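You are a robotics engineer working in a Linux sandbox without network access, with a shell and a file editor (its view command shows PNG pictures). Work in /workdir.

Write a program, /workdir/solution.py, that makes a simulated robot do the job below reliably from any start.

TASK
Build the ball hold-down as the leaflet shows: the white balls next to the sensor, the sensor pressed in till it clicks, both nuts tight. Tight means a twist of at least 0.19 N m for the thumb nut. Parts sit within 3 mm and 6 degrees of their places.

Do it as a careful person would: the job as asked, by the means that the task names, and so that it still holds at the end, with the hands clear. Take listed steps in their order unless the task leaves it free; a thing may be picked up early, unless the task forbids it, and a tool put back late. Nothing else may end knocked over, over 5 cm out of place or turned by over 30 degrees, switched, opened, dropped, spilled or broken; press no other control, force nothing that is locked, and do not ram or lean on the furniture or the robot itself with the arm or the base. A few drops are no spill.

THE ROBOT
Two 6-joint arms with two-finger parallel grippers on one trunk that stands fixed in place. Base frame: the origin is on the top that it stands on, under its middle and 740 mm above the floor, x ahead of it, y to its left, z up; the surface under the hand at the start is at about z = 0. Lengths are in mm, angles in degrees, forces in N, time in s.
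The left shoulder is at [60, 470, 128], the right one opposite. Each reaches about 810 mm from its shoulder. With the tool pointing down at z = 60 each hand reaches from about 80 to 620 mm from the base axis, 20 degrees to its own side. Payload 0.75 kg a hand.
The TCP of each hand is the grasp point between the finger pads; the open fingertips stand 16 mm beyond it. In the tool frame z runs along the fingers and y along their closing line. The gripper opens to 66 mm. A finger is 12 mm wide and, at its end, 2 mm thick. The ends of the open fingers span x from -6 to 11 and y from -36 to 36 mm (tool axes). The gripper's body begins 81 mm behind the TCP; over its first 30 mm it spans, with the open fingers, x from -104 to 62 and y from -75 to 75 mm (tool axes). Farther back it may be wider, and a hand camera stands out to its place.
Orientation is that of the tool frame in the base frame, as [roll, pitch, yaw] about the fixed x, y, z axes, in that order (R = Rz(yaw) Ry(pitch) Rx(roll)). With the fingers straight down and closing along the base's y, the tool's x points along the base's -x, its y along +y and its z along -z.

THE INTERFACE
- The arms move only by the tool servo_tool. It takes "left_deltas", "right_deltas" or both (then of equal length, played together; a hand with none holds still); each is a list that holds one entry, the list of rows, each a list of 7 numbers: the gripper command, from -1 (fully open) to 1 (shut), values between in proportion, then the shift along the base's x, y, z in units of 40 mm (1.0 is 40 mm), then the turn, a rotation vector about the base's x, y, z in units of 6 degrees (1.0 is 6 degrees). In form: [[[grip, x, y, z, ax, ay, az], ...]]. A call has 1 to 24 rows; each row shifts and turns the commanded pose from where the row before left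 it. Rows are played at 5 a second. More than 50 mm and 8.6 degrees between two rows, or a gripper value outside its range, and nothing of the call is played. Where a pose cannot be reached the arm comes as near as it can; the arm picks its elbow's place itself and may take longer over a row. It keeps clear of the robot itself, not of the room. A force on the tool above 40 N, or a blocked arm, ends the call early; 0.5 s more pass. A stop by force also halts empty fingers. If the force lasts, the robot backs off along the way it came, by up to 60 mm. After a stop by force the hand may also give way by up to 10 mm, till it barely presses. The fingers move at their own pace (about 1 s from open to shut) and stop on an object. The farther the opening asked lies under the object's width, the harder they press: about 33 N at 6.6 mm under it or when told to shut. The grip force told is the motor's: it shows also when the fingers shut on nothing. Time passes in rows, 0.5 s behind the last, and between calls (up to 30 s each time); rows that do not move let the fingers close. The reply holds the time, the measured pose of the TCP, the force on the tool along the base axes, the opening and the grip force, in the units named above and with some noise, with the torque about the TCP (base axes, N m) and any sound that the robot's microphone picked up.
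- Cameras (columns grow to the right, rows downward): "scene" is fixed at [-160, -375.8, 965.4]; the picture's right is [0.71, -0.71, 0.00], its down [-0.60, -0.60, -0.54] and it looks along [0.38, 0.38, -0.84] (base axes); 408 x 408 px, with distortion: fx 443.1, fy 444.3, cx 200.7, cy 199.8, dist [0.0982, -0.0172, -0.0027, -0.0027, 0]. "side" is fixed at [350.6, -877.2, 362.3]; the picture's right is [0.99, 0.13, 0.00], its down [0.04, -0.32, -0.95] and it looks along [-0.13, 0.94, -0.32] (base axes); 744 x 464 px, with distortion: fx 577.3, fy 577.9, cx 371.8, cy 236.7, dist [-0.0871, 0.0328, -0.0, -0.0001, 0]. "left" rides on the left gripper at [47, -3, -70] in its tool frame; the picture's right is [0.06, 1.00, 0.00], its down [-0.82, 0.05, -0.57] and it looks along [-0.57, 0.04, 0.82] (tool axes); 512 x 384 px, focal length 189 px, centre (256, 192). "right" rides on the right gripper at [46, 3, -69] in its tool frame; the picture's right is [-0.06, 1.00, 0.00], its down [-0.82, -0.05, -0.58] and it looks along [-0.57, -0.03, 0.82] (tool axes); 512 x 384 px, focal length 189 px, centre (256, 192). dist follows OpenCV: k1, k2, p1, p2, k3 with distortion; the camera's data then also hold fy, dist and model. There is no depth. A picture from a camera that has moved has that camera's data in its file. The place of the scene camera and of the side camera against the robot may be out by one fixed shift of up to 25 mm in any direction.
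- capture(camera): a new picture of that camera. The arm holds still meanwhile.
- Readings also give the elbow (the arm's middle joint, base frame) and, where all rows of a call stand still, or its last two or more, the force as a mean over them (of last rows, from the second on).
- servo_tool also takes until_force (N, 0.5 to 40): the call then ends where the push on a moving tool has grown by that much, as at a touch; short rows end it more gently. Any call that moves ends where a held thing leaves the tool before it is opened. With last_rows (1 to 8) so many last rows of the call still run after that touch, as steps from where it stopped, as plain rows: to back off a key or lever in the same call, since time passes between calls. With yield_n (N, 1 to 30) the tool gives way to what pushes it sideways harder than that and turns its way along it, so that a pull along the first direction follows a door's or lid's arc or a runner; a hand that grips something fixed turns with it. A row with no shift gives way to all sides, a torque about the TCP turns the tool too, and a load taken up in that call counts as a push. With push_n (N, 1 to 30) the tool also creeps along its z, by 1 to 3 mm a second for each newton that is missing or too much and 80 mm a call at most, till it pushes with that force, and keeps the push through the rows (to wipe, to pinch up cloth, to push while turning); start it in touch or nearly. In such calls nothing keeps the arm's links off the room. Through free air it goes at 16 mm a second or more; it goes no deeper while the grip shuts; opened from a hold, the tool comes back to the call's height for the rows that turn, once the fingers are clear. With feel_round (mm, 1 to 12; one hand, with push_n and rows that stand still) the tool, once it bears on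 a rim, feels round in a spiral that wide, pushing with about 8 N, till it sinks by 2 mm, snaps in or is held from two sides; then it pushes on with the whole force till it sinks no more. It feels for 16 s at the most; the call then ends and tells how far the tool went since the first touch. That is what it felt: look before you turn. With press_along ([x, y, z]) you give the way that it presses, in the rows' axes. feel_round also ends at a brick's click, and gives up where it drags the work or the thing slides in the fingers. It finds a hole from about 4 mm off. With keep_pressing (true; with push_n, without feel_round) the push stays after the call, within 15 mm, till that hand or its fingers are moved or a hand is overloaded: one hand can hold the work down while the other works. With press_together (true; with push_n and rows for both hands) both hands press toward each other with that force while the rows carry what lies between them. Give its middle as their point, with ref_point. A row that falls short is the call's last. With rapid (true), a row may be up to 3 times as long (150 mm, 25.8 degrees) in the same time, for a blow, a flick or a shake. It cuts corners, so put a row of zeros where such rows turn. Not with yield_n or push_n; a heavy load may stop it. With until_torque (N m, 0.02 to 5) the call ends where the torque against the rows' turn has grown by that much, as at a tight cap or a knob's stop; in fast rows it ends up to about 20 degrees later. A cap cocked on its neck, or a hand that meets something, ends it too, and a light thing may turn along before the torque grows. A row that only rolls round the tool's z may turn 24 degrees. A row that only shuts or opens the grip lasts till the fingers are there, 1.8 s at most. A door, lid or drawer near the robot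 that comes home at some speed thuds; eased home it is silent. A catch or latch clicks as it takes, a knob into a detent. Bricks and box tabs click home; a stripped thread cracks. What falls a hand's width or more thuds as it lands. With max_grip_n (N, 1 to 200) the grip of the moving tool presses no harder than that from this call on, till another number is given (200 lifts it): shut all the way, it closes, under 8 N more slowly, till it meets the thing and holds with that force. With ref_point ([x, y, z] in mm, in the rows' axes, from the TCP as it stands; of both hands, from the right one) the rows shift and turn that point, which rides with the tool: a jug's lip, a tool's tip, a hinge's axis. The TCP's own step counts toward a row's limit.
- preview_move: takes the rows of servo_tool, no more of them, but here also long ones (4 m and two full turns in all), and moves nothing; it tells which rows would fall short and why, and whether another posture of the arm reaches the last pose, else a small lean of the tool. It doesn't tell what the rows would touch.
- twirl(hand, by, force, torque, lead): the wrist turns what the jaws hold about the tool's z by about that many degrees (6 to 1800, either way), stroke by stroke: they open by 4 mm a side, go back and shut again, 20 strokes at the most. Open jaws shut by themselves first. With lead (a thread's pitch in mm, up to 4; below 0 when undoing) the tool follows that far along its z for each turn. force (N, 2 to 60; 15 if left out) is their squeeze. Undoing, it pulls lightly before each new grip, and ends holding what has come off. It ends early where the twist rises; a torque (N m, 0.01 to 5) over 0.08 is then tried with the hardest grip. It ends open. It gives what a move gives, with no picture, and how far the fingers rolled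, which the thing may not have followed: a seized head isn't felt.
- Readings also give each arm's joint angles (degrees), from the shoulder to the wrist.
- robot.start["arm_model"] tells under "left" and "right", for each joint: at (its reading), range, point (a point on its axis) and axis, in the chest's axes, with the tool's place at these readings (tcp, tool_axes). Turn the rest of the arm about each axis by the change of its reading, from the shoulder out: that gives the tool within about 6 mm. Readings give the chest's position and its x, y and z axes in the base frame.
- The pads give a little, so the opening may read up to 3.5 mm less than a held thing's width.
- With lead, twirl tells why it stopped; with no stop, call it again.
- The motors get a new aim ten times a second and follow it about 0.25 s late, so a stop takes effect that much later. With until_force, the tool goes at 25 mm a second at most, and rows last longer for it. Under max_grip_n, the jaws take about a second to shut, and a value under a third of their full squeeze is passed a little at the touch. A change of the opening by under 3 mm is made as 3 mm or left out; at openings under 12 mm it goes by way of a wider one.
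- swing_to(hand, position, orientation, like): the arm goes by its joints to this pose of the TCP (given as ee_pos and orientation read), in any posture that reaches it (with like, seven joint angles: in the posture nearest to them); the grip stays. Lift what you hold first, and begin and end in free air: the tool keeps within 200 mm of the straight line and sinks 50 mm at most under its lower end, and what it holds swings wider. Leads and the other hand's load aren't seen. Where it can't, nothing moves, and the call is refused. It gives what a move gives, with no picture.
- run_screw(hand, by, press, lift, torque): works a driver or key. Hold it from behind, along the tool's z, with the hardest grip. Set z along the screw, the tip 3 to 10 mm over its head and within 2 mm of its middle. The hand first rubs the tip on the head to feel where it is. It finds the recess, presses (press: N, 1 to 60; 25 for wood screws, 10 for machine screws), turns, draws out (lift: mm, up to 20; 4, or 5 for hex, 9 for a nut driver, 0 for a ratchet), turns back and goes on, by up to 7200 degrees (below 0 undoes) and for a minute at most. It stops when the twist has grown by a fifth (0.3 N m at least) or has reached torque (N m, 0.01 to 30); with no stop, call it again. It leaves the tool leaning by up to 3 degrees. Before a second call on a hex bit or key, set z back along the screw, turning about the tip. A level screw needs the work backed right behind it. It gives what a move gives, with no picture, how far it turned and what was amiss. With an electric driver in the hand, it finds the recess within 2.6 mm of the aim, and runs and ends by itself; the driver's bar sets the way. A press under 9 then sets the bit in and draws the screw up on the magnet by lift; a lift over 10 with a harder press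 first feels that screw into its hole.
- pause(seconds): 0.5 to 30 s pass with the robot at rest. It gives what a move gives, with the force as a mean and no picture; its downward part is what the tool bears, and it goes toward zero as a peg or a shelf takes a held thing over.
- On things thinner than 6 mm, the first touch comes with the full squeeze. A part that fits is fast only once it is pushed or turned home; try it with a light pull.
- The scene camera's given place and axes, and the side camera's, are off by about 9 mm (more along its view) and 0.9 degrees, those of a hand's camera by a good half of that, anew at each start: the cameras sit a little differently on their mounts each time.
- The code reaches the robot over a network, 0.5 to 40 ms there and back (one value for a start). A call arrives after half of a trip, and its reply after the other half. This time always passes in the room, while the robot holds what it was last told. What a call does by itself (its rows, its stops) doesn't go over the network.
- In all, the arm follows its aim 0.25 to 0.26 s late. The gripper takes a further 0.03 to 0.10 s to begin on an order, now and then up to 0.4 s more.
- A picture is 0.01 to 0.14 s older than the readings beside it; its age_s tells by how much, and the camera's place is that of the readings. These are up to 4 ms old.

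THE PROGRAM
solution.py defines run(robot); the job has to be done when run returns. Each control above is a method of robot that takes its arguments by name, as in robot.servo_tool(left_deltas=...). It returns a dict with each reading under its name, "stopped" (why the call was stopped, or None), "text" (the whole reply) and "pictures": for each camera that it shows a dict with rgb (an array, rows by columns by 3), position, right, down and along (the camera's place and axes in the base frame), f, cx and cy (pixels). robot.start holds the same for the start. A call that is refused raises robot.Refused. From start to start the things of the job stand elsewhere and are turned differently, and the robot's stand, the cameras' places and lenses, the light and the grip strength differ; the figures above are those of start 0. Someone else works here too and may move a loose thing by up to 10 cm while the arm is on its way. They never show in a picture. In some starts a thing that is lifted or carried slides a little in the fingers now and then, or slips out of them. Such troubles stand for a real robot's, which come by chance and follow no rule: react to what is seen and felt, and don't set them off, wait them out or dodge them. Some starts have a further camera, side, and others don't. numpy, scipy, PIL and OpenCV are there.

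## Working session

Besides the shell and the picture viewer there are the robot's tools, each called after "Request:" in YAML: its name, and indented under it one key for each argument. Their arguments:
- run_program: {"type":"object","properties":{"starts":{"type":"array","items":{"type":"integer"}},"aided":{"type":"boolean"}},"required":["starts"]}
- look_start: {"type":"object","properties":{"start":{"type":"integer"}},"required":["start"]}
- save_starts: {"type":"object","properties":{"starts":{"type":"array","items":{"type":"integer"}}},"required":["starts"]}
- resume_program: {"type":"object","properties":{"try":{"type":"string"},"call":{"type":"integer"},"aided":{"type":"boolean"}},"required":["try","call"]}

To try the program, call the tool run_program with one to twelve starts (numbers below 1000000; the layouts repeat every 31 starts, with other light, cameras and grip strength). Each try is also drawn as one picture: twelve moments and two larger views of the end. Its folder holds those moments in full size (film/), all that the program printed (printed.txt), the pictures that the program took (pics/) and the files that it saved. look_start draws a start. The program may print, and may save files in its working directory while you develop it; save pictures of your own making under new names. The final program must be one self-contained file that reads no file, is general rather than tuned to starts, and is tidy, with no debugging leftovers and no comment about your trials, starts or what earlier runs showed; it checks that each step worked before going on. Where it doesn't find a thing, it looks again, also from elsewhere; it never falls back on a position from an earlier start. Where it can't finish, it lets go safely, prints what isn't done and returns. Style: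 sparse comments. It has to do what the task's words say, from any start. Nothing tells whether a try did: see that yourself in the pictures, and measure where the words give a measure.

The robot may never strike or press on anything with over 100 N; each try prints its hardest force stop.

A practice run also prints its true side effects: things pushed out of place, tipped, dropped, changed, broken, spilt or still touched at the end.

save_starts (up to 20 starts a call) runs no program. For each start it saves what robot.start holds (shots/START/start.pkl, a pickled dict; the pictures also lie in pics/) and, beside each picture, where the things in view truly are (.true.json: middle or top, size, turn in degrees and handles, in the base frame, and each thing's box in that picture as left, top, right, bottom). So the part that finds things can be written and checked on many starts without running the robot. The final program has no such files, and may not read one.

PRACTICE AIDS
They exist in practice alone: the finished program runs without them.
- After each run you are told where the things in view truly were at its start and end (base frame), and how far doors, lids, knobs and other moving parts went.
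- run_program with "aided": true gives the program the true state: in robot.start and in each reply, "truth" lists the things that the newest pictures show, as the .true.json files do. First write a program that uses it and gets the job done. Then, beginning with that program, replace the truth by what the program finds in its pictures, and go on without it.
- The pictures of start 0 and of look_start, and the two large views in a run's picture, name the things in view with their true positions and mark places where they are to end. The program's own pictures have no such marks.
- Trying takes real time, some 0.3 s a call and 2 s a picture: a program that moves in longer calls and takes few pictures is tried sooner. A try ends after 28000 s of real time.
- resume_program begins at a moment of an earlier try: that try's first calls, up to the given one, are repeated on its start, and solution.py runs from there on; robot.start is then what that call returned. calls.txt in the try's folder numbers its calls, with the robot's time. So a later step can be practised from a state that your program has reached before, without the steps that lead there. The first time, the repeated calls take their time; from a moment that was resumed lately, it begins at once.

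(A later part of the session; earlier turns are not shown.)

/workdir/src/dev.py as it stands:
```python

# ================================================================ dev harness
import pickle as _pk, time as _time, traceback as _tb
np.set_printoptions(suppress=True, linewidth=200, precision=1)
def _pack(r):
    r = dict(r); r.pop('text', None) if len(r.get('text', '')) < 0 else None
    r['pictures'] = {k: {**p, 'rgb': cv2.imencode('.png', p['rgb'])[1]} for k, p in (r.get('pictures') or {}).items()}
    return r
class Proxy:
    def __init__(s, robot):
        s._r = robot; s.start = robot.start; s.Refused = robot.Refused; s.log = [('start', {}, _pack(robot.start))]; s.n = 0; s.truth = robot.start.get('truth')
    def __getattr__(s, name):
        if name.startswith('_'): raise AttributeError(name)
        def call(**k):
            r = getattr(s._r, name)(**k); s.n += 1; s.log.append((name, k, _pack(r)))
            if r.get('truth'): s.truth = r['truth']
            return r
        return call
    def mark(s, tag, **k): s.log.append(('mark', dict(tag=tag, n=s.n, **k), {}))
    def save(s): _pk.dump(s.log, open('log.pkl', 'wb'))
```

View /workdir/v/a.png

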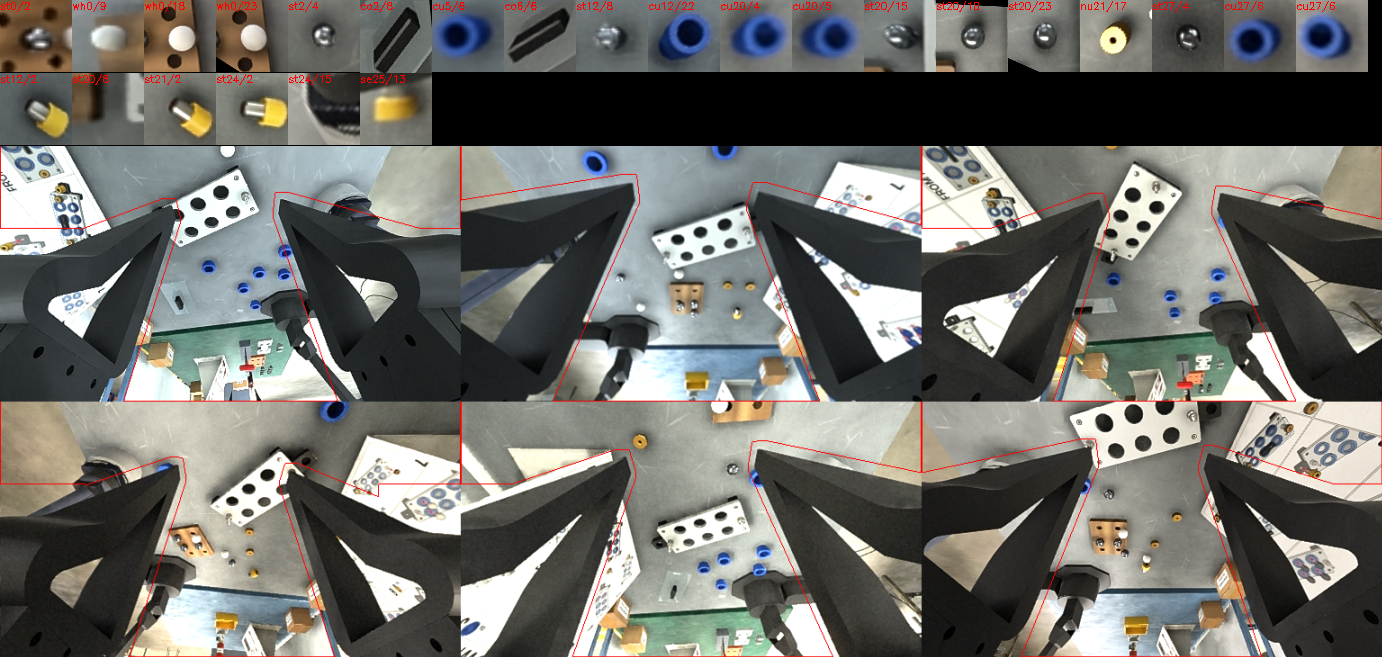

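```bash
cd /workdir; cat build.sh; wc -l src/*; cat src/m1_arm.py
```

```text
#!/bin/bash
# usage: build.sh [tail files]; no args = final program
cd /workdir/src
if [ $# = 0 ]; then cat m[0-9]_*.py > ../solution.py; else cat m[0-9]_*.py dev.py "$@" > ../solution.py; fi
python -m py_compile ../solution.py && wc -l ../solution.py
   20 src/dev.py
  216 src/m1_arm.py
  306 src/m2_view.py
  194 src/m3_parts.py
  120 src/m4_plan.py
   78 src/m5_setup.py
   10 src/x1.py
  944 total
"""Builds the ball hold-down: cups, steel balls, white balls, sensor, cover, nuts.

Lengths are in mm and angles in radians. Both arms are first calibrated on the
carrier; after that, every pose is a true pose in the base frame.
"""
from dataclasses import dataclass
from functools import lru_cache

import cv2
import numpy as np
from scipy.ndimage import map_coordinates
from scipy.optimize import least_squares
from scipy.spatial.transform import Rotation

DEG = np.pi / 180
UP = np.array([0., 0., 1.])


class Trouble(Exception):
    """A step did not work out."""


# ---------------------------------------------------------------- geometry

def turn(axis, angle):
    angle = np.asarray(angle, float)
    i, j = (axis + 1) % 3, (axis + 2) % 3
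    R = np.zeros(angle.shape + (3, 3))
    R[..., axis, axis] = 1
    R[..., i, i] = R[..., j, j] = np.cos(angle)
    R[..., j, i] = np.sin(angle)
    R[..., i, j] = -R[..., j, i]
    return R


def exp_rot(w):
    return cv2.Rodrigues(np.asarray(w, float))[0]


def log_rot(R):
    return Rotation.from_matrix(R).as_rotvec()


def flip(R):
    return np.swapaxes(R, -1, -2)


def wrap(angle):
    return (angle + np.pi) % (2 * np.pi) - np.pi


def norm(v):
    return np.linalg.norm(v, axis=-1)


def at(xy, z):
    return np.array([xy[0], xy[1], z], float)


def ring(radius, z=0., count=24):
    a = np.arange(count) * 2 * np.pi / count
    return np.c_[radius * np.cos(a), radius * np.sin(a), np.full(count, float(z))]


def lattice(*axes):
    return np.stack(np.meshgrid(*axes, indexing="ij"), -1).reshape(-1, len(axes)).astype(float)


def attitude(yaw, tilt=0., side=0.):
    """Fingers down, the camera looking along yaw; tilt swings the fingers that way."""
    return turn(2, yaw) @ turn(0, side) @ turn(1, -np.asarray(tilt)) @ np.diag([-1., 1., -1.])


# ---------------------------------------------------------------- arms

FINGERTIP = 16.
OPEN = 66.
FRICTION = np.array([[.27, .19, .52, .13, .1, .33], [0, .48, 0, 0, 0, 0]]) * DEG
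SAG = np.array([[0, .3, .52, 0, 0, 0], [0, .8, 0, 0, 0, 0]]) * DEG
TOOL_IN_WRIST = np.array([[0., 0., 1.], [0., 1., 0.], [-1., 0., 0.]])


class Arm:
    """One arm. q holds the true joint angles: the readings plus their offsets."""

    def __init__(self, robot, name):
        self.robot, self.name = robot, name
        model = robot.start["arm_model"][name]
        points = np.array(model["point"], float)
        self.side = np.sign(points[1, 1])
        self.shoulder = points[1] + robot.start["chest position"]
        self.upper = norm(points[3] - points[1])
        self.fore = norm(points[5] - points[3])
        self.hand = norm(np.array(model["tcp"]) - points[5])
        self.crank = np.arccos((points[3, 2] - points[1, 2]) / self.upper) - model["at"][1] * DEG
        self.limits = np.delete(model["range"], 2, 0) * DEG + [4 * DEG, -4 * DEG]
        self.limits[2, 0] = self.crank + 13 * DEG
        self.offset = np.zeros(6)
        self.slack = np.zeros(6)
        self.opening = OPEN
        self.note(robot.start)

        picture = robot.start["pictures"][name]
        p, R = self.pose()
        self.drawn_mount = np.array([47.3, -2.83 * self.side, -70.]), R.T @ camera_axes(picture)
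        self.camera_bias = picture["position"] - p - R @ self.drawn_mount[0]
        self.mount = self.drawn_mount

    def fk(self, q):
        q = np.moveaxis(np.asarray(q, float), -1, 0)
        waist = turn(2, q[0])
        upper = waist @ turn(1, q[1] + self.crank)
        fore = waist @ turn(1, q[1] + q[2] - np.pi / 2)
        hand = fore @ turn(0, q[3]) @ turn(1, q[4]) @ turn(0, q[5])
        p = self.shoulder + self.upper * upper[..., 2] + self.fore * fore[..., 0] + self.hand * hand[..., 0]
        return p, hand @ TOOL_IN_WRIST

    def ik(self, p, R):
        w = p - self.hand * R[..., 2] - self.shoulder
        waist = np.arctan2(w[..., 1], w[..., 0])
        cosine = (norm(w) ** 2 - self.upper ** 2 - self.fore ** 2) / (2 * self.upper * self.fore)
        bend = np.arccos(np.clip(cosine, -1, 1))
        lean = np.arctan2(norm(w[..., :2]), w[..., 2]) - np.arctan2(
            self.fore * np.sin(bend), self.upper + self.fore * np.cos(bend))
        M = flip(turn(2, waist) @ turn(1, lean + bend - np.pi / 2)) @ R @ TOOL_IN_WRIST.T
        return np.stack([waist, lean - self.crank, bend + self.crank, np.arctan2(M[..., 1, 0], -M[..., 2, 0]),
                         np.arccos(np.clip(M[..., 0, 0], -1, 1)), np.arctan2(M[..., 0, 1], M[..., 0, 2])], -1)

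    def allowed(self, q):
        reading = q - self.offset
        inside = ((reading > self.limits[:, 0]) & (reading < self.limits[:, 1])).all(-1)
        return inside & (q[..., 2] > self.crank + 8 * DEG) & (abs(q[..., 3]) < 80 * DEG) & (q[..., 4] > 15 * DEG)

    def pose(self):
        return self.fk(self.q)

    def bearing(self, p):
        return np.arctan2(p[1] - self.shoulder[1], p[0] - self.shoulder[0])

    def note(self, reply):
        self.reply = reply
        R = Rotation.from_euler("xyz", reply[self.name + "_orientation"], degrees=True).as_matrix()
        self.q = self.ik(np.array(reply[self.name + "_ee_pos"], float), R) + self.offset
        self.width = reply[self.name + "_gripper_width"]
        self.force = np.array(reply[self.name + "_wrist_force"], float)

    def recalibrate(self, x):
        self.q = self.q - self.offset + x[:6]
        self.offset = x[:6].copy()
        self.mount = self.drawn_mount[0] + x[6:9], self.drawn_mount[1] @ exp_rot(x[9:12])

    def by_load(self, table, q):
        load = np.sin(q[..., 1] + self.crank) + .6 * np.sin(q[..., 1] + q[..., 2])
        return table[0] + table[1] * load[..., None]

    def send(self, aims, **options):
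        """Plays the steps between the given commanded joint angles."""
        aims = np.array(aims)
        p, R = self.fk(aims - self.offset - self.by_load(SAG, aims))
        steps = np.c_[np.diff(p, axis=0) / 40, log_rot(R[1:] @ flip(R[:-1])) / (6 * DEG)]
        rows = np.c_[np.full(len(steps), 1 - 2 * self.opening / OPEN), steps].tolist()
        for i in range(0, len(rows), 24):
            self.note(self.robot.servo_tool(**{self.name + "_deltas": [rows[i:i + 24]]}, **options))
            if self.reply["stopped"]:
                break
        return self.reply["stopped"]

    def follow(self, path, **options):
        """Runs through joint angles, leading each joint by the play that its friction gives it."""
        aims, last, slack = [self.q + self.slack], self.q, self.slack
        for q, band in zip(path, self.by_load(FRICTION, np.array(path))):
            moving = abs(q - last) > .03 * DEG
            slack = np.where(moving, np.sign(q - last) * band, slack)
            last = np.where(moving, q, last)
            aims.append(last + slack)
        stopped = self.send(aims + aims[-1:], **options)
        self.slack = slack * (not stopped)
        return stopped

    def paced(self, path, pace=36.):
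        """Spaces a dense path into rows that start and end gently."""
        p, R = self.fk(path)
        cost = np.maximum(norm(np.diff(p, axis=0)) / pace, norm(log_rot(R[1:] @ flip(R[:-1]))) / (6.5 * DEG))
        length = np.r_[0, np.cumsum(cost + 1e-9)]
        count = int(np.ceil(length[-1] + (1 if length[-1] > .5 else 0)))
        speed = np.minimum(1, np.minimum(np.arange(count) + 1, count - np.arange(count)) / 2)
        marks = np.cumsum(speed) / speed.sum() * length[-1]
        return np.array([np.interp(marks, length, path[:, j]) for j in range(6)]).T

    def straight(self, p, R=None, start=None, count=16):
        p0, R0 = self.fk(self.q if start is None else start)
        w = np.zeros(3) if R is None else log_rot(R @ R0.T)
        t = np.linspace(0, 1, count)[:, None]
        path = self.ik(p0 + t * (p - p0), Rotation.from_rotvec(t * w).as_matrix() @ R0)
        path[:, 5] = np.unwrap(path[:, 5])
        return path

    def line(self, p, R=None, pace=25., **options):
        return self.follow(self.paced(self.straight(p, R), pace), **options)

    def grip(self, opening, **options):
        self.opening = opening
        self.send([self.q] * 2, **options)

    def view_of(self, picture):
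        R = camera_axes(picture) @ self.drawn_mount[1].T
        reading = self.ik(picture["position"] - self.camera_bias - R @ self.drawn_mount[0], R)
        return View(picture, self, reading)

    def capture(self):
        return self.view_of(self.robot.capture(camera=self.name)["pictures"][self.name])


def camera_axes(picture):
    return Rotation.from_matrix(np.array([picture["right"], picture["down"], picture["along"]]).T).as_matrix()
```

```bash
cd /workdir; cat src/m2_view.py
```

```text
# ---------------------------------------------------------------- pictures

FINGER_SHAPE = np.array([[-3, -.5, 17], [10, -.5, 17], [-3, 3.5, 17], [10, 3.5, 17],
                         [-18, 1, -66], [20, 1, -52], [-18, 56, -66], [20, 46, -52]], float)
PIXELS = lattice(np.arange(4, 512, 6), np.arange(4, 384, 6))


@dataclass
class Frame:
    """A place and a yaw on the table."""
    origin: np.ndarray
    yaw: float = 0.

    def world(self, local):
        return self.origin + np.asarray(local, float) @ turn(2, self.yaw).T

    def local(self, world):
        return (world - self.origin) @ turn(2, self.yaw)

    def moved(self, x):
        return Frame(self.origin + [x[0], x[1], 0], self.yaw + x[2])

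    def facing(self, yaw):
        return Frame(self.origin, yaw + wrap(2 * (self.yaw - yaw)) / 2)


class View:
    """A picture from a hand's camera, placed by its arm's calibration.

    Against the table's grey, light is the brightness, red the excess of red over blue, warm that as a share.
    """

    def __init__(self, picture, arm, reading):
        self.rgb = np.ascontiguousarray(picture["rgb"])
        self.f = picture["f"]
        self.centre = np.array([picture["cx"], picture["cy"]]) - .5
        self.arm, self.reading, self.width = arm, reading, arm.width
        self.place()
        spots = PIXELS[self.open_at(PIXELS) & (self.ray(PIXELS)[:, 2] < -.6)].astype(int)
        colours = self.rgb[spots[:, 1], spots[:, 0]] + 1.
        tint = np.log(colours[:, 0] / colours[:, 2])
        greys = colours[abs(tint - np.median(tint)) < .2]
        red, green, blue = cv2.split((self.rgb / np.percentile(greys, 45, axis=0)).astype(np.float32))
        self.light = .3 * red + .59 * green + .11 * blue
        self.red = red - blue
        self.warm = self.red / (red + blue + .15)

    def place(self):
        self.tool = p, R = self.arm.fk(self.reading + self.arm.offset)
        self.C, self.R = p + R @ self.arm.mount[0], R @ self.arm.mount[1]
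        hidden = np.zeros(self.rgb.shape[:2], np.uint8)
        for side in (-1, 1):
            finger = (FINGER_SHAPE + [0, self.width / 2, 0]) * [1, side, 1]
            outline = self.project(p + finger @ R.T)
            cv2.fillConvexPoly(hidden, cv2.convexHull(outline[np.isfinite(outline[:, 0])].astype(np.int32)), 1)
            u = int(np.clip(outline[0, 0] + 110 * side, 0, hidden.shape[1]))
            hidden[195:, slice(0, u) if side < 0 else slice(u, None)] = 1
        self.free = cv2.dilate(hidden, np.ones((7, 7), np.uint8)) == 0

    def project(self, X, camera=None):
        C, R = camera or (self.C, self.R)
        q = (X - C) @ R
        return np.where(q[..., 2:] > 10, self.centre + self.f * q[..., :2] / np.maximum(q[..., 2:], 10), np.nan)

    def ray(self, uv):
        uv = np.asarray(uv, float)
        d = np.concatenate([(uv - self.centre) / self.f, np.ones(uv.shape[:-1] + (1,))], -1) @ self.R.T
        return d / norm(d)[..., None]

    def ground(self, uv, z):
        d = self.ray(uv)
        return self.C + d * (z - self.C[2]) / np.minimum(d[..., 2:], -1e-3)

    def open_at(self, uv):
        u, v = np.moveaxis(np.rint(np.nan_to_num(uv, nan=-1).clip(-1, 9999)).astype(int), -1, 0)
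        rows, columns = self.free.shape
        inside = (u > 1) & (v > 1) & (u < columns - 2) & (v < rows - 2)
        return inside & self.free[np.clip(v, 0, rows - 1), np.clip(u, 0, columns - 1)]

    def sees(self, X):
        return self.open_at(self.project(X))

    def slant(self, X):
        return norm(X[..., :2] - self.C[:2]) / (self.C[2] - X[..., 2])

    def read(self, image, X):
        return sample(image, np.nan_to_num(self.project(X)))

    def chart(self, image, X):
        """The picture laid on a grid of points, and which of these are in sight."""
        uv = np.nan_to_num(self.project(X), nan=-9).clip(-9, 9999).astype(np.float32)
        return cv2.remap(image, uv[..., 0], uv[..., 1], cv2.INTER_LINEAR), self.open_at(uv)


def grid(x, y, z, step):
    xs, ys = np.arange(*x, step), np.arange(*y, step)
    return lattice(xs, ys, [z]).reshape(len(xs), len(ys), 3)


def sample(image, uv, order=1):
    return map_coordinates(image, [uv[..., 1], uv[..., 0]], order=order, mode="nearest", prefilter=False)


def blur(image, sigma):
    return cv2.GaussianBlur(image, (0, 0), sigma)


def find_edges(image, uv, normals, span):
    """How far along each normal the image falls most steeply, and by how much."""
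    s = np.arange(-span - 1, span + 1.01, .25)
    values = sample(image, uv[:, None] + s[:, None] * normals[:, None], 3)
    fall = values[:, :-4] - values[:, 4:]
    rows, best = np.arange(len(uv)), fall.argmax(1)
    k = np.clip(best, 1, fall.shape[1] - 2)
    a, b, c = fall[rows, k - 1], fall[rows, k], fall[rows, k + 1]
    return s[k + 2] + .25 * np.clip(.5 * (a - c) / (a - 2 * b + c - 1e-9), -1, 1), np.where(best == k, b, 0)


def hull_walk(uv):
    """Evenly spaced places round the hull of some points: two corners, the share of each, the normal."""
    valid = np.flatnonzero(np.isfinite(uv[:, 0]))
    if len(valid) < 3:
        return np.zeros(0, int), np.zeros(0, int), np.zeros((0, 1)), np.zeros((0, 2))
    first = valid[cv2.convexHull(uv[valid].astype(np.float32), returnPoints=False)[:, 0]]
    second = np.roll(first, -1)
    sides = uv[second] - uv[first]
    lengths = norm(sides) + 1e-9
    ends = np.cumsum(lengths)
    marks = np.arange(.5, ends[-1], min(2.5, ends[-1] / 24 + 1e-3))
    k = np.searchsorted(ends, marks)
    normals = sides[k, ::-1] * [1, -1] / lengths[k, None]
    return first[k], second[k], 1 - ((ends[k] - marks) / lengths[k])[:, None], normals


@dataclass
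class Fit:
    x: np.ndarray
    spread: np.ndarray
    matched: np.ndarray
    seen: np.ndarray
    total: np.ndarray

    @property
    def support(self):
        return self.matched.sum() / max(self.seen.sum(), 1)

    @property
    def exposure(self):
        return self.seen.sum() / max(self.total.sum(), 1)


def fit_outlines(view, shape, features, prior, spans, usable=None):
    """Fits convex outlines to edges. shape(x) gives each outline's points in the picture, and
    features for each an image that is higher inside it and the least fall that counts as an edge."""
    prior = np.array(prior, float)
    x = np.zeros(len(prior))
    for span in spans:
        outlines = shape(x)
        nudged = [shape(x + 1e-3 * step) for step in np.diag(prior)]
        gaps, slopes, strong, owner, total = [], [], [], [], []
        for i, (corners, (image, least)) in enumerate(zip(outlines, features)):
            a, b, t, n = hull_walk(corners)
            uv = corners[a] * (1 - t) + corners[b] * t
            keep = view.open_at(uv) & (True if usable is None else usable(uv))
            total.append(len(uv))
            a, b, t, n, uv = a[keep], b[keep], t[keep], n[keep], uv[keep]
            gap, fall = find_edges(image, uv, n, span)
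            gaps.append(gap)
            strong.append(fall > least)
            owner.append(np.full(len(uv), i))
            slopes.append(np.array([((o[i][a] * (1 - t) + o[i][b] * t - uv) * n).sum(1) for o in nudged]).T * 1e3)
        gaps, strong, owner = np.concatenate(gaps), np.concatenate(strong), np.concatenate(owner)
        J, step = np.nan_to_num(np.vstack(slopes)), np.zeros(len(x))
        for scale in np.geomspace(span, max(.3, span / 6), 6):
            w = strong / (1 + ((gaps - J @ step) / scale) ** 2) / max(.3, span / 6) ** 2
            information = J.T * w @ J + np.eye(len(x))
            step = np.linalg.solve(information, J.T @ (w * gaps) - x / prior)
        x = x + step * prior
    matched = strong & (abs(gaps - J @ step) < .8)
    return Fit(x, np.linalg.inv(information) * np.outer(prior, prior), np.bincount(owner, matched, len(total)),
               np.bincount(owner, minlength=len(total)), np.array(total))


def best_match(chart, X, pattern, yaws):
    """The score and frame with which a pattern of weights lies best on a chart."""
    best = 0., None
    for yaw in yaws:
        score = cv2.filter2D(chart, -1, pattern(yaw), borderType=cv2.BORDER_CONSTANT)
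        cell = np.unravel_index(score.argmax(), score.shape)
        if score[cell] > best[0]:
            best = score[cell], Frame(X[cell].copy(), yaw)
    return best


def weights(parts):
    size = int(round(np.sqrt(len(parts[0][0]))))
    return sum(mask * weight / mask.sum() for mask, weight in parts).reshape(size, size).astype(np.float32)


def rectangle(half_length, half_width, z=0.):
    t = np.linspace(-1, 1, 9)
    return np.vstack([lattice(t * half_length, [-half_width, half_width], [z]),
                      lattice([-half_length, half_length], t[1:-1] * half_width, [z])])


# ---------------------------------------------------------------- the carrier and the leaflet

PLATE_TOP, STUD_TOP = 26., 61.
HOLES = lattice([-54, 0, 54], [-27, 27], [0])
STUDS = lattice([-94, 94], [0], [0])
SOCKET = np.array([128., 0., 0.])
PLATE = [rectangle(106, 53)] + [hole + ring(16.1, 0, 48) for hole in HOLES]
CHART_STEP = 4


@lru_cache(maxsize=None)
def plate_pattern(yaw):
    reach = np.arange(-132, 133, CHART_STEP)
    X = lattice(reach, reach, [0]) @ turn(2, yaw)
    beyond = np.maximum(abs(X[:, 0]) - 106, abs(X[:, 1]) - 53)
    hole = norm(X[:, None] - HOLES).min(1)
    return weights([((beyond < -2) & (hole > 21), 1.), ((hole < 16) & (hole > 11), -.4),
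                    ((beyond > 2) & (beyond < 12), -.6)])


def spot_plate(view):
    """Searches a picture for the carrier. Gives a score and a rough frame, either way round."""
    X = grid((-20, 600), (-420, 420), PLATE_TOP, CHART_STEP)
    light, seen = view.chart(blur(view.light, 1), X)
    seen &= view.slant(X) < 1.6
    return best_match(np.clip(np.log(light + .05), -.1, .35) * seen, X, plate_pattern, np.arange(0, 180, 4) * DEG)


def plate_sighting(view, carrier):
    """The camera's pose against the empty carrier, with the weight that it deserves."""
    C, R = carrier.local(view.C), turn(2, -carrier.yaw) @ view.R

    def camera(x):
        axes = R @ exp_rot(x[3:])
        return axes @ R.T @ C + x[:3], axes

    fit = fit_outlines(view, lambda x: [view.project(part, camera(x)) for part in PLATE],
                       [(view.light, .06)] + [(-view.light, .06)] * 6, [20] * 3 + [.1] * 3, (7, 4, 2.5, 1.5))
    if fit.support < .7 or fit.exposure < .35 or fit.matched[1:].sum() < 60:
        return None
    spread = fit.spread + np.diag([.35] * 3 + [.002] * 3) ** 2
    return view, *camera(fit.x), np.linalg.cholesky(np.linalg.inv(spread))


def toward_bracket(carrier, views):
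    """The carrier's frame, turned so that its x points to the black bracket."""
    patch = lattice([114, 120, 136, 142], [-13, 13], [0])
    shades = []
    for frame in (carrier, carrier.moved([0, 0, np.pi])):
        seen = [np.median(v.read(v.light, frame.world(patch))) for v in views if v.sees(frame.world(patch)).all()]
        shades.append(np.median(seen) if seen else .65)
    return carrier.moved([0, 0, np.pi * (shades[1] < shades[0])])


def calibrate(arms, sightings, carrier):
    """Fits the joints' offsets, the cameras' mounts and the carrier's place. Gives each sighting's misfit."""
    prior = np.r_[np.tile([1.2 * DEG] + [.6 * DEG] * 2 + [2 * DEG] * 3 + [5] * 3 + [.4 * DEG] * 3, len(arms)), 50, 50, .2]
    C, R, weight = (np.array([s[i] for s in sightings]) for i in (1, 2, 3))
    readings = np.array([s[0].reading for s in sightings])

    def misfit(x):
        x = x * prior
        frame, error = carrier.moved(x[-3:]), np.zeros((len(sightings), 6))
        for arm, y in zip(arms, x[:-3].reshape(-1, 12)):
            own = np.array([s[0].arm is arm for s in sightings])
            if own.any():
                p, T = arm.fk(readings[own] + y[:6])
                axes = turn(2, -frame.yaw) @ T @ arm.drawn_mount[1] @ exp_rot(y[9:])
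                place = frame.local(p + T @ (arm.drawn_mount[0] + y[6:9]))
                error[own] = np.c_[place - np.einsum("nij,nj->ni", axes @ flip(R[own]), C[own]),
                                   log_rot(flip(R[own]) @ axes)]
        return np.einsum("nij,ni->nj", weight, error)

    x = least_squares(lambda x: np.r_[misfit(x).ravel(), x], np.zeros(len(prior))).x
    x = least_squares(lambda x: np.r_[misfit(x).ravel(), x], x, loss="soft_l1", f_scale=1.5, max_nfev=15).x
    for arm, y in zip(arms, (x * prior)[:-3].reshape(-1, 12)):
        arm.recalibrate(y)
    return carrier.moved((x * prior)[-3:]), np.sqrt((misfit(x) ** 2).mean(1))


def leaflet_pattern(yaw):
    reach = np.arange(-264, 265, CHART_STEP)
    x, y, _ = (lattice(reach, reach, [0]) @ turn(2, yaw)).T
    y = abs(y)
    return weights([((x > 0) & (x < 24) & (y < 210), 1.), ((x < 0) & (x > -24) & (y < 210), -.85),
                    ((x > 0) & (x < 24) & (y > 215) & (y < 260), -.15)])


def spot_leaflet(views, carrier):
    """The middle and yaw of the leaflet's foot."""
    X = grid((330, 720), (-440, 440), 0, CHART_STEP)
    white, count = np.zeros(X.shape[:2], np.float32), np.zeros(X.shape[:2], np.float32)
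    aside = (abs(carrier.local(X)[..., :2]) > [125, 72]).any(-1)
    for view in views:
        light, seen = view.chart(view.light, X)
        seen &= aside & (view.slant(X) < 2.2)
        white += seen * np.clip((light - 1.25) / .2, -1, 1)
        count += seen
    return best_match(white / np.maximum(count, 1), X, leaflet_pattern, np.arange(-24, 25, 2) * DEG)[1]
```

```bash
cd /workdir; cat src/m3_parts.py src/m4_plan.py
```

```text
# ---------------------------------------------------------------- the parts

BALL_RADIUS = 12.5
BALLS = ("steel", "white")
NEEDED = {"cup": 6, "steel": 4, "white": 2, "sensor": 1, "cover": 1, "nut": 2}


def drum(radius, bottom, top):
    return np.vstack([ring(radius, bottom, 48), ring(radius, top, 48)])


# Outlines in each part's own frame: z up as it is built in, the origin where it is gripped.
OUTLINES = {"cup": [drum(19.85, -5, 5), ring(12.9, 5, 48)],
            "nut": [ring(12.85, 7, 48), ring(3, 7, 24)],
            "sensor": [drum(12.9, -9.8, 9.8)],
            "cover": [lattice([-29.5, 29.5], [-6, 6], [-12, 12])]}
NOSE = drum(9.5, -28, -10)
HEIGHT = {"cup": 17., "nut": 7., "sensor": 28., "cover": 15., "steel": BALL_RADIUS, "white": BALL_RADIUS}
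LYING = turn(1, -np.pi / 2)


@dataclass(eq=False)
class Thing:
    """A part with its pose. A sensor that lies has its nose along its yaw."""
    kind: str
    p: np.ndarray
    R: np.ndarray
    score: float = 0.

    @property
    def upright(self):
        return self.R[2, 2] > .9

    def world(self, local):
        return self.p + np.asarray(local, float) @ self.R.T

    def posts(self):
        if self.kind == "cover":
            return [(p, 9, p[2] + 12) for p in self.world(lattice([-24, -12, 0, 12, 24], [0], [0]))]
        if self.kind == "sensor" and not self.upright:
            return [(self.p, 16, 26), (self.world([0, 0, -19]), 12, 22)]
        radius, above = {"cup": (20, 5), "nut": (13, 7), "sensor": (13, 10)}.get(self.kind, (12.5, 12.5))
        return [(self.p, radius, self.p[2] + above)]


def outline_of(view, kind, p, R):
    if kind in BALLS:
        d = p - view.C
        shrink = BALL_RADIUS ** 2 / (d @ d)
        across = np.linalg.svd(d[None])[2][[1, 2, 0]]
        return [view.project(p - shrink * d + ring(BALL_RADIUS * np.sqrt(1 - shrink), 0, 48) @ across)]
    return [view.project(p + outline @ R.T) for outline in OUTLINES[kind]]


def features_of(view, kind):
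    """For each of a part's outlines, an image that is higher inside it and the least fall at its edge."""
    if kind == "cup":
        return [(-view.red, .05), (view.red, .05)]
    if kind == "nut":
        return [(view.red, .05), (-view.light, .04)]
    if kind == "sensor":
        return [(view.red, .1)]
    if kind == "white":
        return [(view.light, .1)]
    if kind == "steel":
        return [(-np.minimum(view.light, 1.1) - view.warm, .04)]
    return [(-view.light, .08)]


def outside_of(corners, margin=1.5):
    """A test for the pixels that lie clear of the hull of these ones."""
    hull = cv2.convexHull(np.nan_to_num(corners).astype(np.float32))
    return lambda uv: np.array([cv2.pointPolygonTest(hull, tuple(p), True) < -margin for p in uv.tolist()], bool)


def fit_thing(view, thing, posed, prior, spans):
    """The thing as posed(x) fits it to the picture, and that fit."""
    nose_first = thing.kind == "sensor" and (view.C - thing.p) @ thing.R[:, 2] < 0
    fit = fit_outlines(view, lambda x: outline_of(view, thing.kind, *posed(x)), features_of(view, thing.kind),
                       prior, spans, outside_of(view.project(thing.world(NOSE))) if nose_first else None)
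    return Thing(thing.kind, *posed(fit.x), fit.support), fit


def fit_standing(view, thing, spans=(6, 4, 2.5, 1.5), height=.01):
    return fit_thing(view, thing, lambda x: (thing.p + x[:3], turn(2, x[3]) @ thing.R), [6, 6, height, .3], spans)


def peaks(chart, X, least, apart):
    top = (chart > least) & (chart == cv2.dilate(chart, np.ones((apart, apart), np.uint8)))
    return X[top][np.argsort(-chart[top])]


def disc(radius, step):
    r = np.arange(-int(radius / step), int(radius / step) + 1) * step
    return (np.hypot(r[:, None], r) <= radius).astype(np.uint8)


def facing_ring(view, p, radius):
    across = np.linalg.svd((p - view.C)[None])[2][[1, 2, 0]]
    return p + ring(radius, 0, 24) @ across


def looks_like(view, thing):
    """Checks the colours inside a fitted outline."""
    def round_it(image, *radii):
        return np.concatenate([view.read(image, facing_ring(view, thing.p, r)) for r in radii])

    light, warm = round_it(view.light, 4, 7, 9), round_it(view.warm, 4, 7, 9)
    if thing.kind == "cup":
        return np.percentile(view.read(view.warm, thing.world(ring(16.5, 5))), 75) < -.2
    if thing.kind == "white":
        outside = np.median(round_it(view.light, 16))
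        return np.percentile(light, 15) > 1.25 * outside and abs(np.median(warm)) < .13
    if thing.kind == "steel":
        rim, outside = np.percentile(round_it(view.light, 9.5, 10.5), 35), np.median(round_it(view.light, 17))
        gleam = round_it(view.light, 0, 1.5, 3, 4.5, 6).max()
        return .2 < rim < .85 * outside and gleam > 1.5 * rim and abs(np.median(warm)) < .13 and light.mean() < 1.3 and outside > .6
    if thing.kind == "nut":
        face, hole = thing.world(ring(8, 7)), view.read(view.light, thing.world(ring(1, 7))).min()
        return np.percentile(view.read(view.warm, face), 25) > .2 and hole < .9 * np.median(view.read(view.light, face))
    if thing.kind == "sensor":
        return np.percentile(warm, 25) > .45 and np.median(light) > 1.05
    pane = thing.world(rectangle(60, 34, -12))
    pane = view.read(view.light, pane[view.sees(pane)])
    return np.median(round_it(view.light, 0, 3)) < .6 and len(pane) > 8 and np.percentile(pane, 30) > .7


def sensor_guesses(view, p):
    """A yellow body at p: standing, or lying with the nose where the picture is not bare table."""
    rough = blur(abs(view.light - cv2.medianBlur(np.clip(view.light * 90, 0, 255).astype(np.uint8), 31) / np.float32(90)), 1)
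    rough *= view.warm < .25
    nose = lattice([-5, 0, 5], [-6, -3, 0, 3, 6], [-24, -21, -18, -15])
    lying = [Thing("sensor", p, turn(2, yaw) @ LYING) for yaw in np.arange(0, 360, 10) * DEG]
    best = max(lying, key=lambda thing: view.read(rough, thing.world(nose)).mean())
    return [best, Thing("sensor", view.ground(view.project(p), HEIGHT["sensor"]), np.eye(3))]


def guesses(view, usable):
    """Rough poses of what might be parts, and points on the tray."""
    step, reach = 2., min(1.25 * view.C[2], 420)
    X = grid(view.C[0] + [-reach, reach] * np.ones(2), view.C[1] + [-reach, reach] * np.ones(2), 13, step)
    (light, seen), (warm, _) = view.chart(view.light, X), view.chart(view.warm, X)
    seen &= (view.slant(X) < 1.25) & usable(X)

    def spread(chart, size):
        return blur((chart * seen).astype(np.float32), size / step) / (blur(seen.astype(np.float32), size / step) + .02)

    def at_height(p, z):
        return view.ground(view.project(p), z)

    r = norm(lattice(*[np.arange(-28, 29, step)] * 2))
    rim = weights([((r > 14) & (r < 20), 1.), (r < 11, -.6), ((r > 22) & (r < 28), -.4)])
    blue = cv2.filter2D(np.clip(-view.chart(view.red, X)[0], 0, .8) * seen, -1, rim) * (spread(warm, 10) < -.15)
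    found = [Thing("cup", at_height(p, 22) - 5 * UP, np.eye(3)) for p in peaks(blue, X, .1, 11)]
    found += [Thing("white", p, np.eye(3)) for p in
              peaks((spread(light * (abs(warm) < .15), 6) - spread(light, 20)) * seen, X, .2, 9)]
    gleam = (spread(light, 1.5) - spread(light, 6)) * (spread(np.minimum(light, 1), 7) < .95 * spread(np.minimum(light, 1.2), 25))
    found += [Thing("steel", p, np.eye(3)) for p in peaks(gleam * seen * (abs(spread(warm, 3)) < .15), X, .05, 5)]

    brown = cv2.morphologyEx(((warm > .2) & seen).astype(np.uint8), cv2.MORPH_CLOSE, disc(4, step))
    tray = cv2.morphologyEx(brown, cv2.MORPH_OPEN, disc(21, step)) > 0
    for p in peaks((spread(warm, 7) - .7 * spread(warm, 22)) * seen, X, .12, 7):
        found += [Thing("nut", at_height(p, 12) - 5 * UP, np.eye(3))]
        if view.read(view.warm, facing_ring(view, p, 5)).mean() > .45:
            found += sensor_guesses(view, p)

    dark = cv2.morphologyEx(((light < .55) & (abs(warm) < .2) & seen).astype(np.uint8), cv2.MORPH_CLOSE, disc(4, step))
    dark = cv2.morphologyEx(dark, cv2.MORPH_OPEN, disc(3, step))
    count, labels = cv2.connectedComponents(dark)
    for points in (X[labels == i][:, :2] for i in range(1, count)):
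        if 450 < len(points) * step ** 2 < 3200:
            middle, sides, angle = cv2.minAreaRect(points.astype(np.float32))
            if 50 < max(sides) < 100:
                found.append(Thing("cover", at_height(at(middle, 13), 15), turn(2, (angle + 90 * (sides[1] > sides[0])) * DEG)))
    return found, X[::3, ::3][(warm > .15)[::3, ::3] & (cv2.dilate(tray.astype(np.uint8), disc(8, step)) > 0)[::3, ::3]]


def detect(view, usable):
    """The loose parts in a picture, and points on the tray."""
    rough, tray = guesses(view, usable)
    things = []
    for guess in rough:
        thing, fit = fit_standing(view, guess)
        if fit.exposure > .55 and fit.support > .6 and looks_like(view, thing):
            things.append(thing)
    kept = []
    for thing in sorted(things, key=lambda t: t.score + (t.kind == "sensor"), reverse=True):
        apart = [norm(view.ground(view.project(X), thing.p[2]) - thing.p) for k in kept
                 for X in ([k.p, k.world([0, 0, -19])] if k.kind == "sensor" else [k.p])]
        if min(apart, default=99) > 16:
            kept.append(thing)
    return kept, tray


# ---------------------------------------------------------------- keeping clear

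LEAFLET_HALF_WIDTH, LEAFLET_SLOPE = 225., .3


def gripper_cloud(opening):
    points = []
    for depth in (0, 6, 13, 22, 32, 44, 58, 76):
        for y in np.linspace(opening / 2, opening / 2 + 2.5 + .5 * depth, 2 if depth < 30 else 4):
            for x in np.linspace(-4 - .17 * depth, 9 + .2 * depth, 2 if depth < 13 else 3):
                points += [[x, y, FINGERTIP - depth], [x, -y, FINGERTIP - depth]]
    camera = lattice([40, 62], [-22, 0, 22], [-80, -62])
    body = lattice(np.linspace(-104, 62, 7), np.linspace(-75, 75, 7), [-81])
    back = lattice(np.linspace(-120, 62, 6), [-70, -25, 25, 70], [-120, -155])
    back = back[(abs(back[:, 1]) > 50) | (back[:, 0] < -100) | (back[:, 0] > 50)]
    return np.vstack([points, camera, body, back, ring(45, -215, 8)])


def post_distance(X, xy, radius, top):
    return np.hypot(np.maximum(norm(X[..., :2] - xy[:2]) - radius, 0), np.maximum(X[..., 2] - top, 0))


def block_distance(X, frame, half_length, half_width, top):
    flat = np.maximum(abs(frame.local(X)[..., :2]) - [half_length, half_width], 0)
    return np.hypot(norm(flat), np.maximum(X[..., 2] - top, 0))


def trunk_distance(X):
    lean = np.clip(X[..., 2] - 130, 0, None) * .3
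    pole = np.hypot(X[..., 0] + lean, X[..., 1]) - 24
    return np.minimum(pole, np.minimum(post_distance(X, np.zeros(2), 53, 46), post_distance(X, np.zeros(2), 42, 112)))


def leaflet_distance(X, leaflet):
    x, y, z = np.moveaxis(leaflet.local(X), -1, 0)
    gaps = np.stack([(LEAFLET_SLOPE * z - x) * .95, abs(y) - LEAFLET_HALF_WIDTH, z - 380], -1)
    return np.where((gaps > 0).any(-1), norm(np.maximum(gaps, 0)), gaps.max(-1))


class Room:
    """What stands on the table, as far as it is known."""

    def __init__(self):
        self.leaflet = Frame(np.array([400., 0., 0.]), 0.)
        self.carrier = None
        self.tray = None
        self.things = []
        self.fitted = []

    def distance(self, X, ignore=None):
        """The least distance from each set of points (the last axis but one) to anything but the table."""
        flat = X.reshape(-1, 3)
        d = np.minimum(trunk_distance(flat), leaflet_distance(flat, self.leaflet))
        low = flat[:, 2] < 110
        near = flat[low]
        if len(near):
            gaps = [d[low]]
            posts = [post for thing in self.things if thing is not ignore for post in thing.posts()]
            if self.carrier:
                gaps.append(block_distance(near, self.carrier, 106, 53, PLATE_TOP))
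                gaps.append(block_distance(near, Frame(self.carrier.world(SOCKET), self.carrier.yaw), 19, 17, PLATE_TOP))
                posts += [(self.carrier.world(place), radius, top) for place, radius, top in self.fitted]
                posts += [(stud, radius, top) for stud in self.carrier.world(STUDS)
                          for radius, top in ((8, 39), (3, STUD_TOP)) if ignore != "studs"]
            if self.tray:
                gaps.append(block_distance(near, *self.tray, 12))
            lower, upper = near.min(0)[:2] - 60, near.max(0)[:2] + 60
            gaps += [post_distance(near, *post) for post in posts if ((post[0][:2] > lower) & (post[0][:2] < upper)).all()]
            d[low] = np.min(gaps, axis=0)
        return d.reshape(X.shape[:-1]).min(-1)

    def clearance(self, arm, q, cloud, ignore=None, table=True):
        p, R = arm.fk(q)
        X = p[..., None, :] + cloud @ flip(R)
        wrist = p - arm.hand * R[..., 2]
        elbow = arm.shoulder + arm.upper * (turn(2, q[..., 0]) @ turn(1, q[..., 1] + arm.crank))[..., 2]
        forearm = wrist[..., None, :] + np.linspace(0, .6, 5)[:, None] * (elbow - wrist)[..., None, :]
        d = np.minimum(self.distance(X, ignore), self.distance(forearm) - 40)
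        return np.minimum(d, X[..., cloud[:, 2] < (np.inf if table else -30), 2].min(-1))

    def route(self, arm, goal, cloud, margin=22.):
        """A path through the joints' space that lifts or draws in as much as it needs to."""
        t = np.linspace(0, 1, 33)[:, None]
        ends = self.clearance(arm, np.array([arm.q, goal]), cloud)
        wanted = np.minimum(margin, np.minimum(ends[0] - 2 + 100 * t[:, 0], ends[1] - 2 + 100 * (1 - t[:, 0])))
        best = -np.inf, None
        for shoulder, elbow in ((0, 0), (-5, 0), (-10, 0), (-18, 5), (-25, 25), (-32, 15), (-40, 45), (-15, -10)):
            bump = np.clip(np.minimum(t, 1 - t) * 4, 0, 1)
            progress = np.clip((t - .12) / .76, 0, 1) if shoulder else t
            lift = np.array([0, shoulder, elbow, 0, -(shoulder + elbow) / 2, 0]) * DEG
            path = arm.q + progress * (goal - arm.q) + np.sin(bump * np.pi / 2) * lift
            span = np.sort([arm.q, goal], axis=0)
            path = np.clip(path, np.minimum(arm.limits[:, 0] + arm.offset, span[0]),
                           np.maximum(arm.limits[:, 1] + arm.offset, span[1]))
            shortfall = (self.clearance(arm, path, cloud) - wanted).min()
            if shortfall > best[0]:
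                best = shortfall, path
            if shortfall >= 0:
                break
        if best[0] < 6 - margin:
            raise Trouble("no clear way for the %s arm" % arm.name)
        return best[1]

    def open_table(self, view):
        """A test for the places where this view can show loose parts."""
        def usable(X):
            C, local = self.leaflet.local(view.C), self.leaflet.local(X)
            ahead, behind = LEAFLET_SLOPE * C[2] - C[0], local[..., 0] - LEAFLET_SLOPE * local[..., 2] + 8
            share = ahead / np.maximum(ahead + behind, 1)
            screened = (behind > 0) & (abs(C[1] + share * (local[..., 1] - C[1])) < LEAFLET_HALF_WIDTH)
            covered = np.zeros(X.shape[:-1], bool)
            for z in (0, PLATE_TOP):
                x, y, _ = np.moveaxis(self.carrier.local(view.C + (X - view.C) * (view.C[2] - z) / (view.C[2] - X[..., 2:])), -1, 0)
                covered |= ((abs(x) < 112) & (abs(y) < 59)) | ((abs(x - 128) < 23) & (abs(y) < 23))
            bases = np.min([norm(X[..., :2] - [60, y]) - 75 for y in (-470, 470)] + [norm(X[..., :2]) - 58], axis=0)
            on_table = (X[..., 0] > -110) & (X[..., 0] < 680) & (abs(X[..., 1]) < 640)
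            return on_table & ~screened & ~covered & (bases > 0)
        return usable
```

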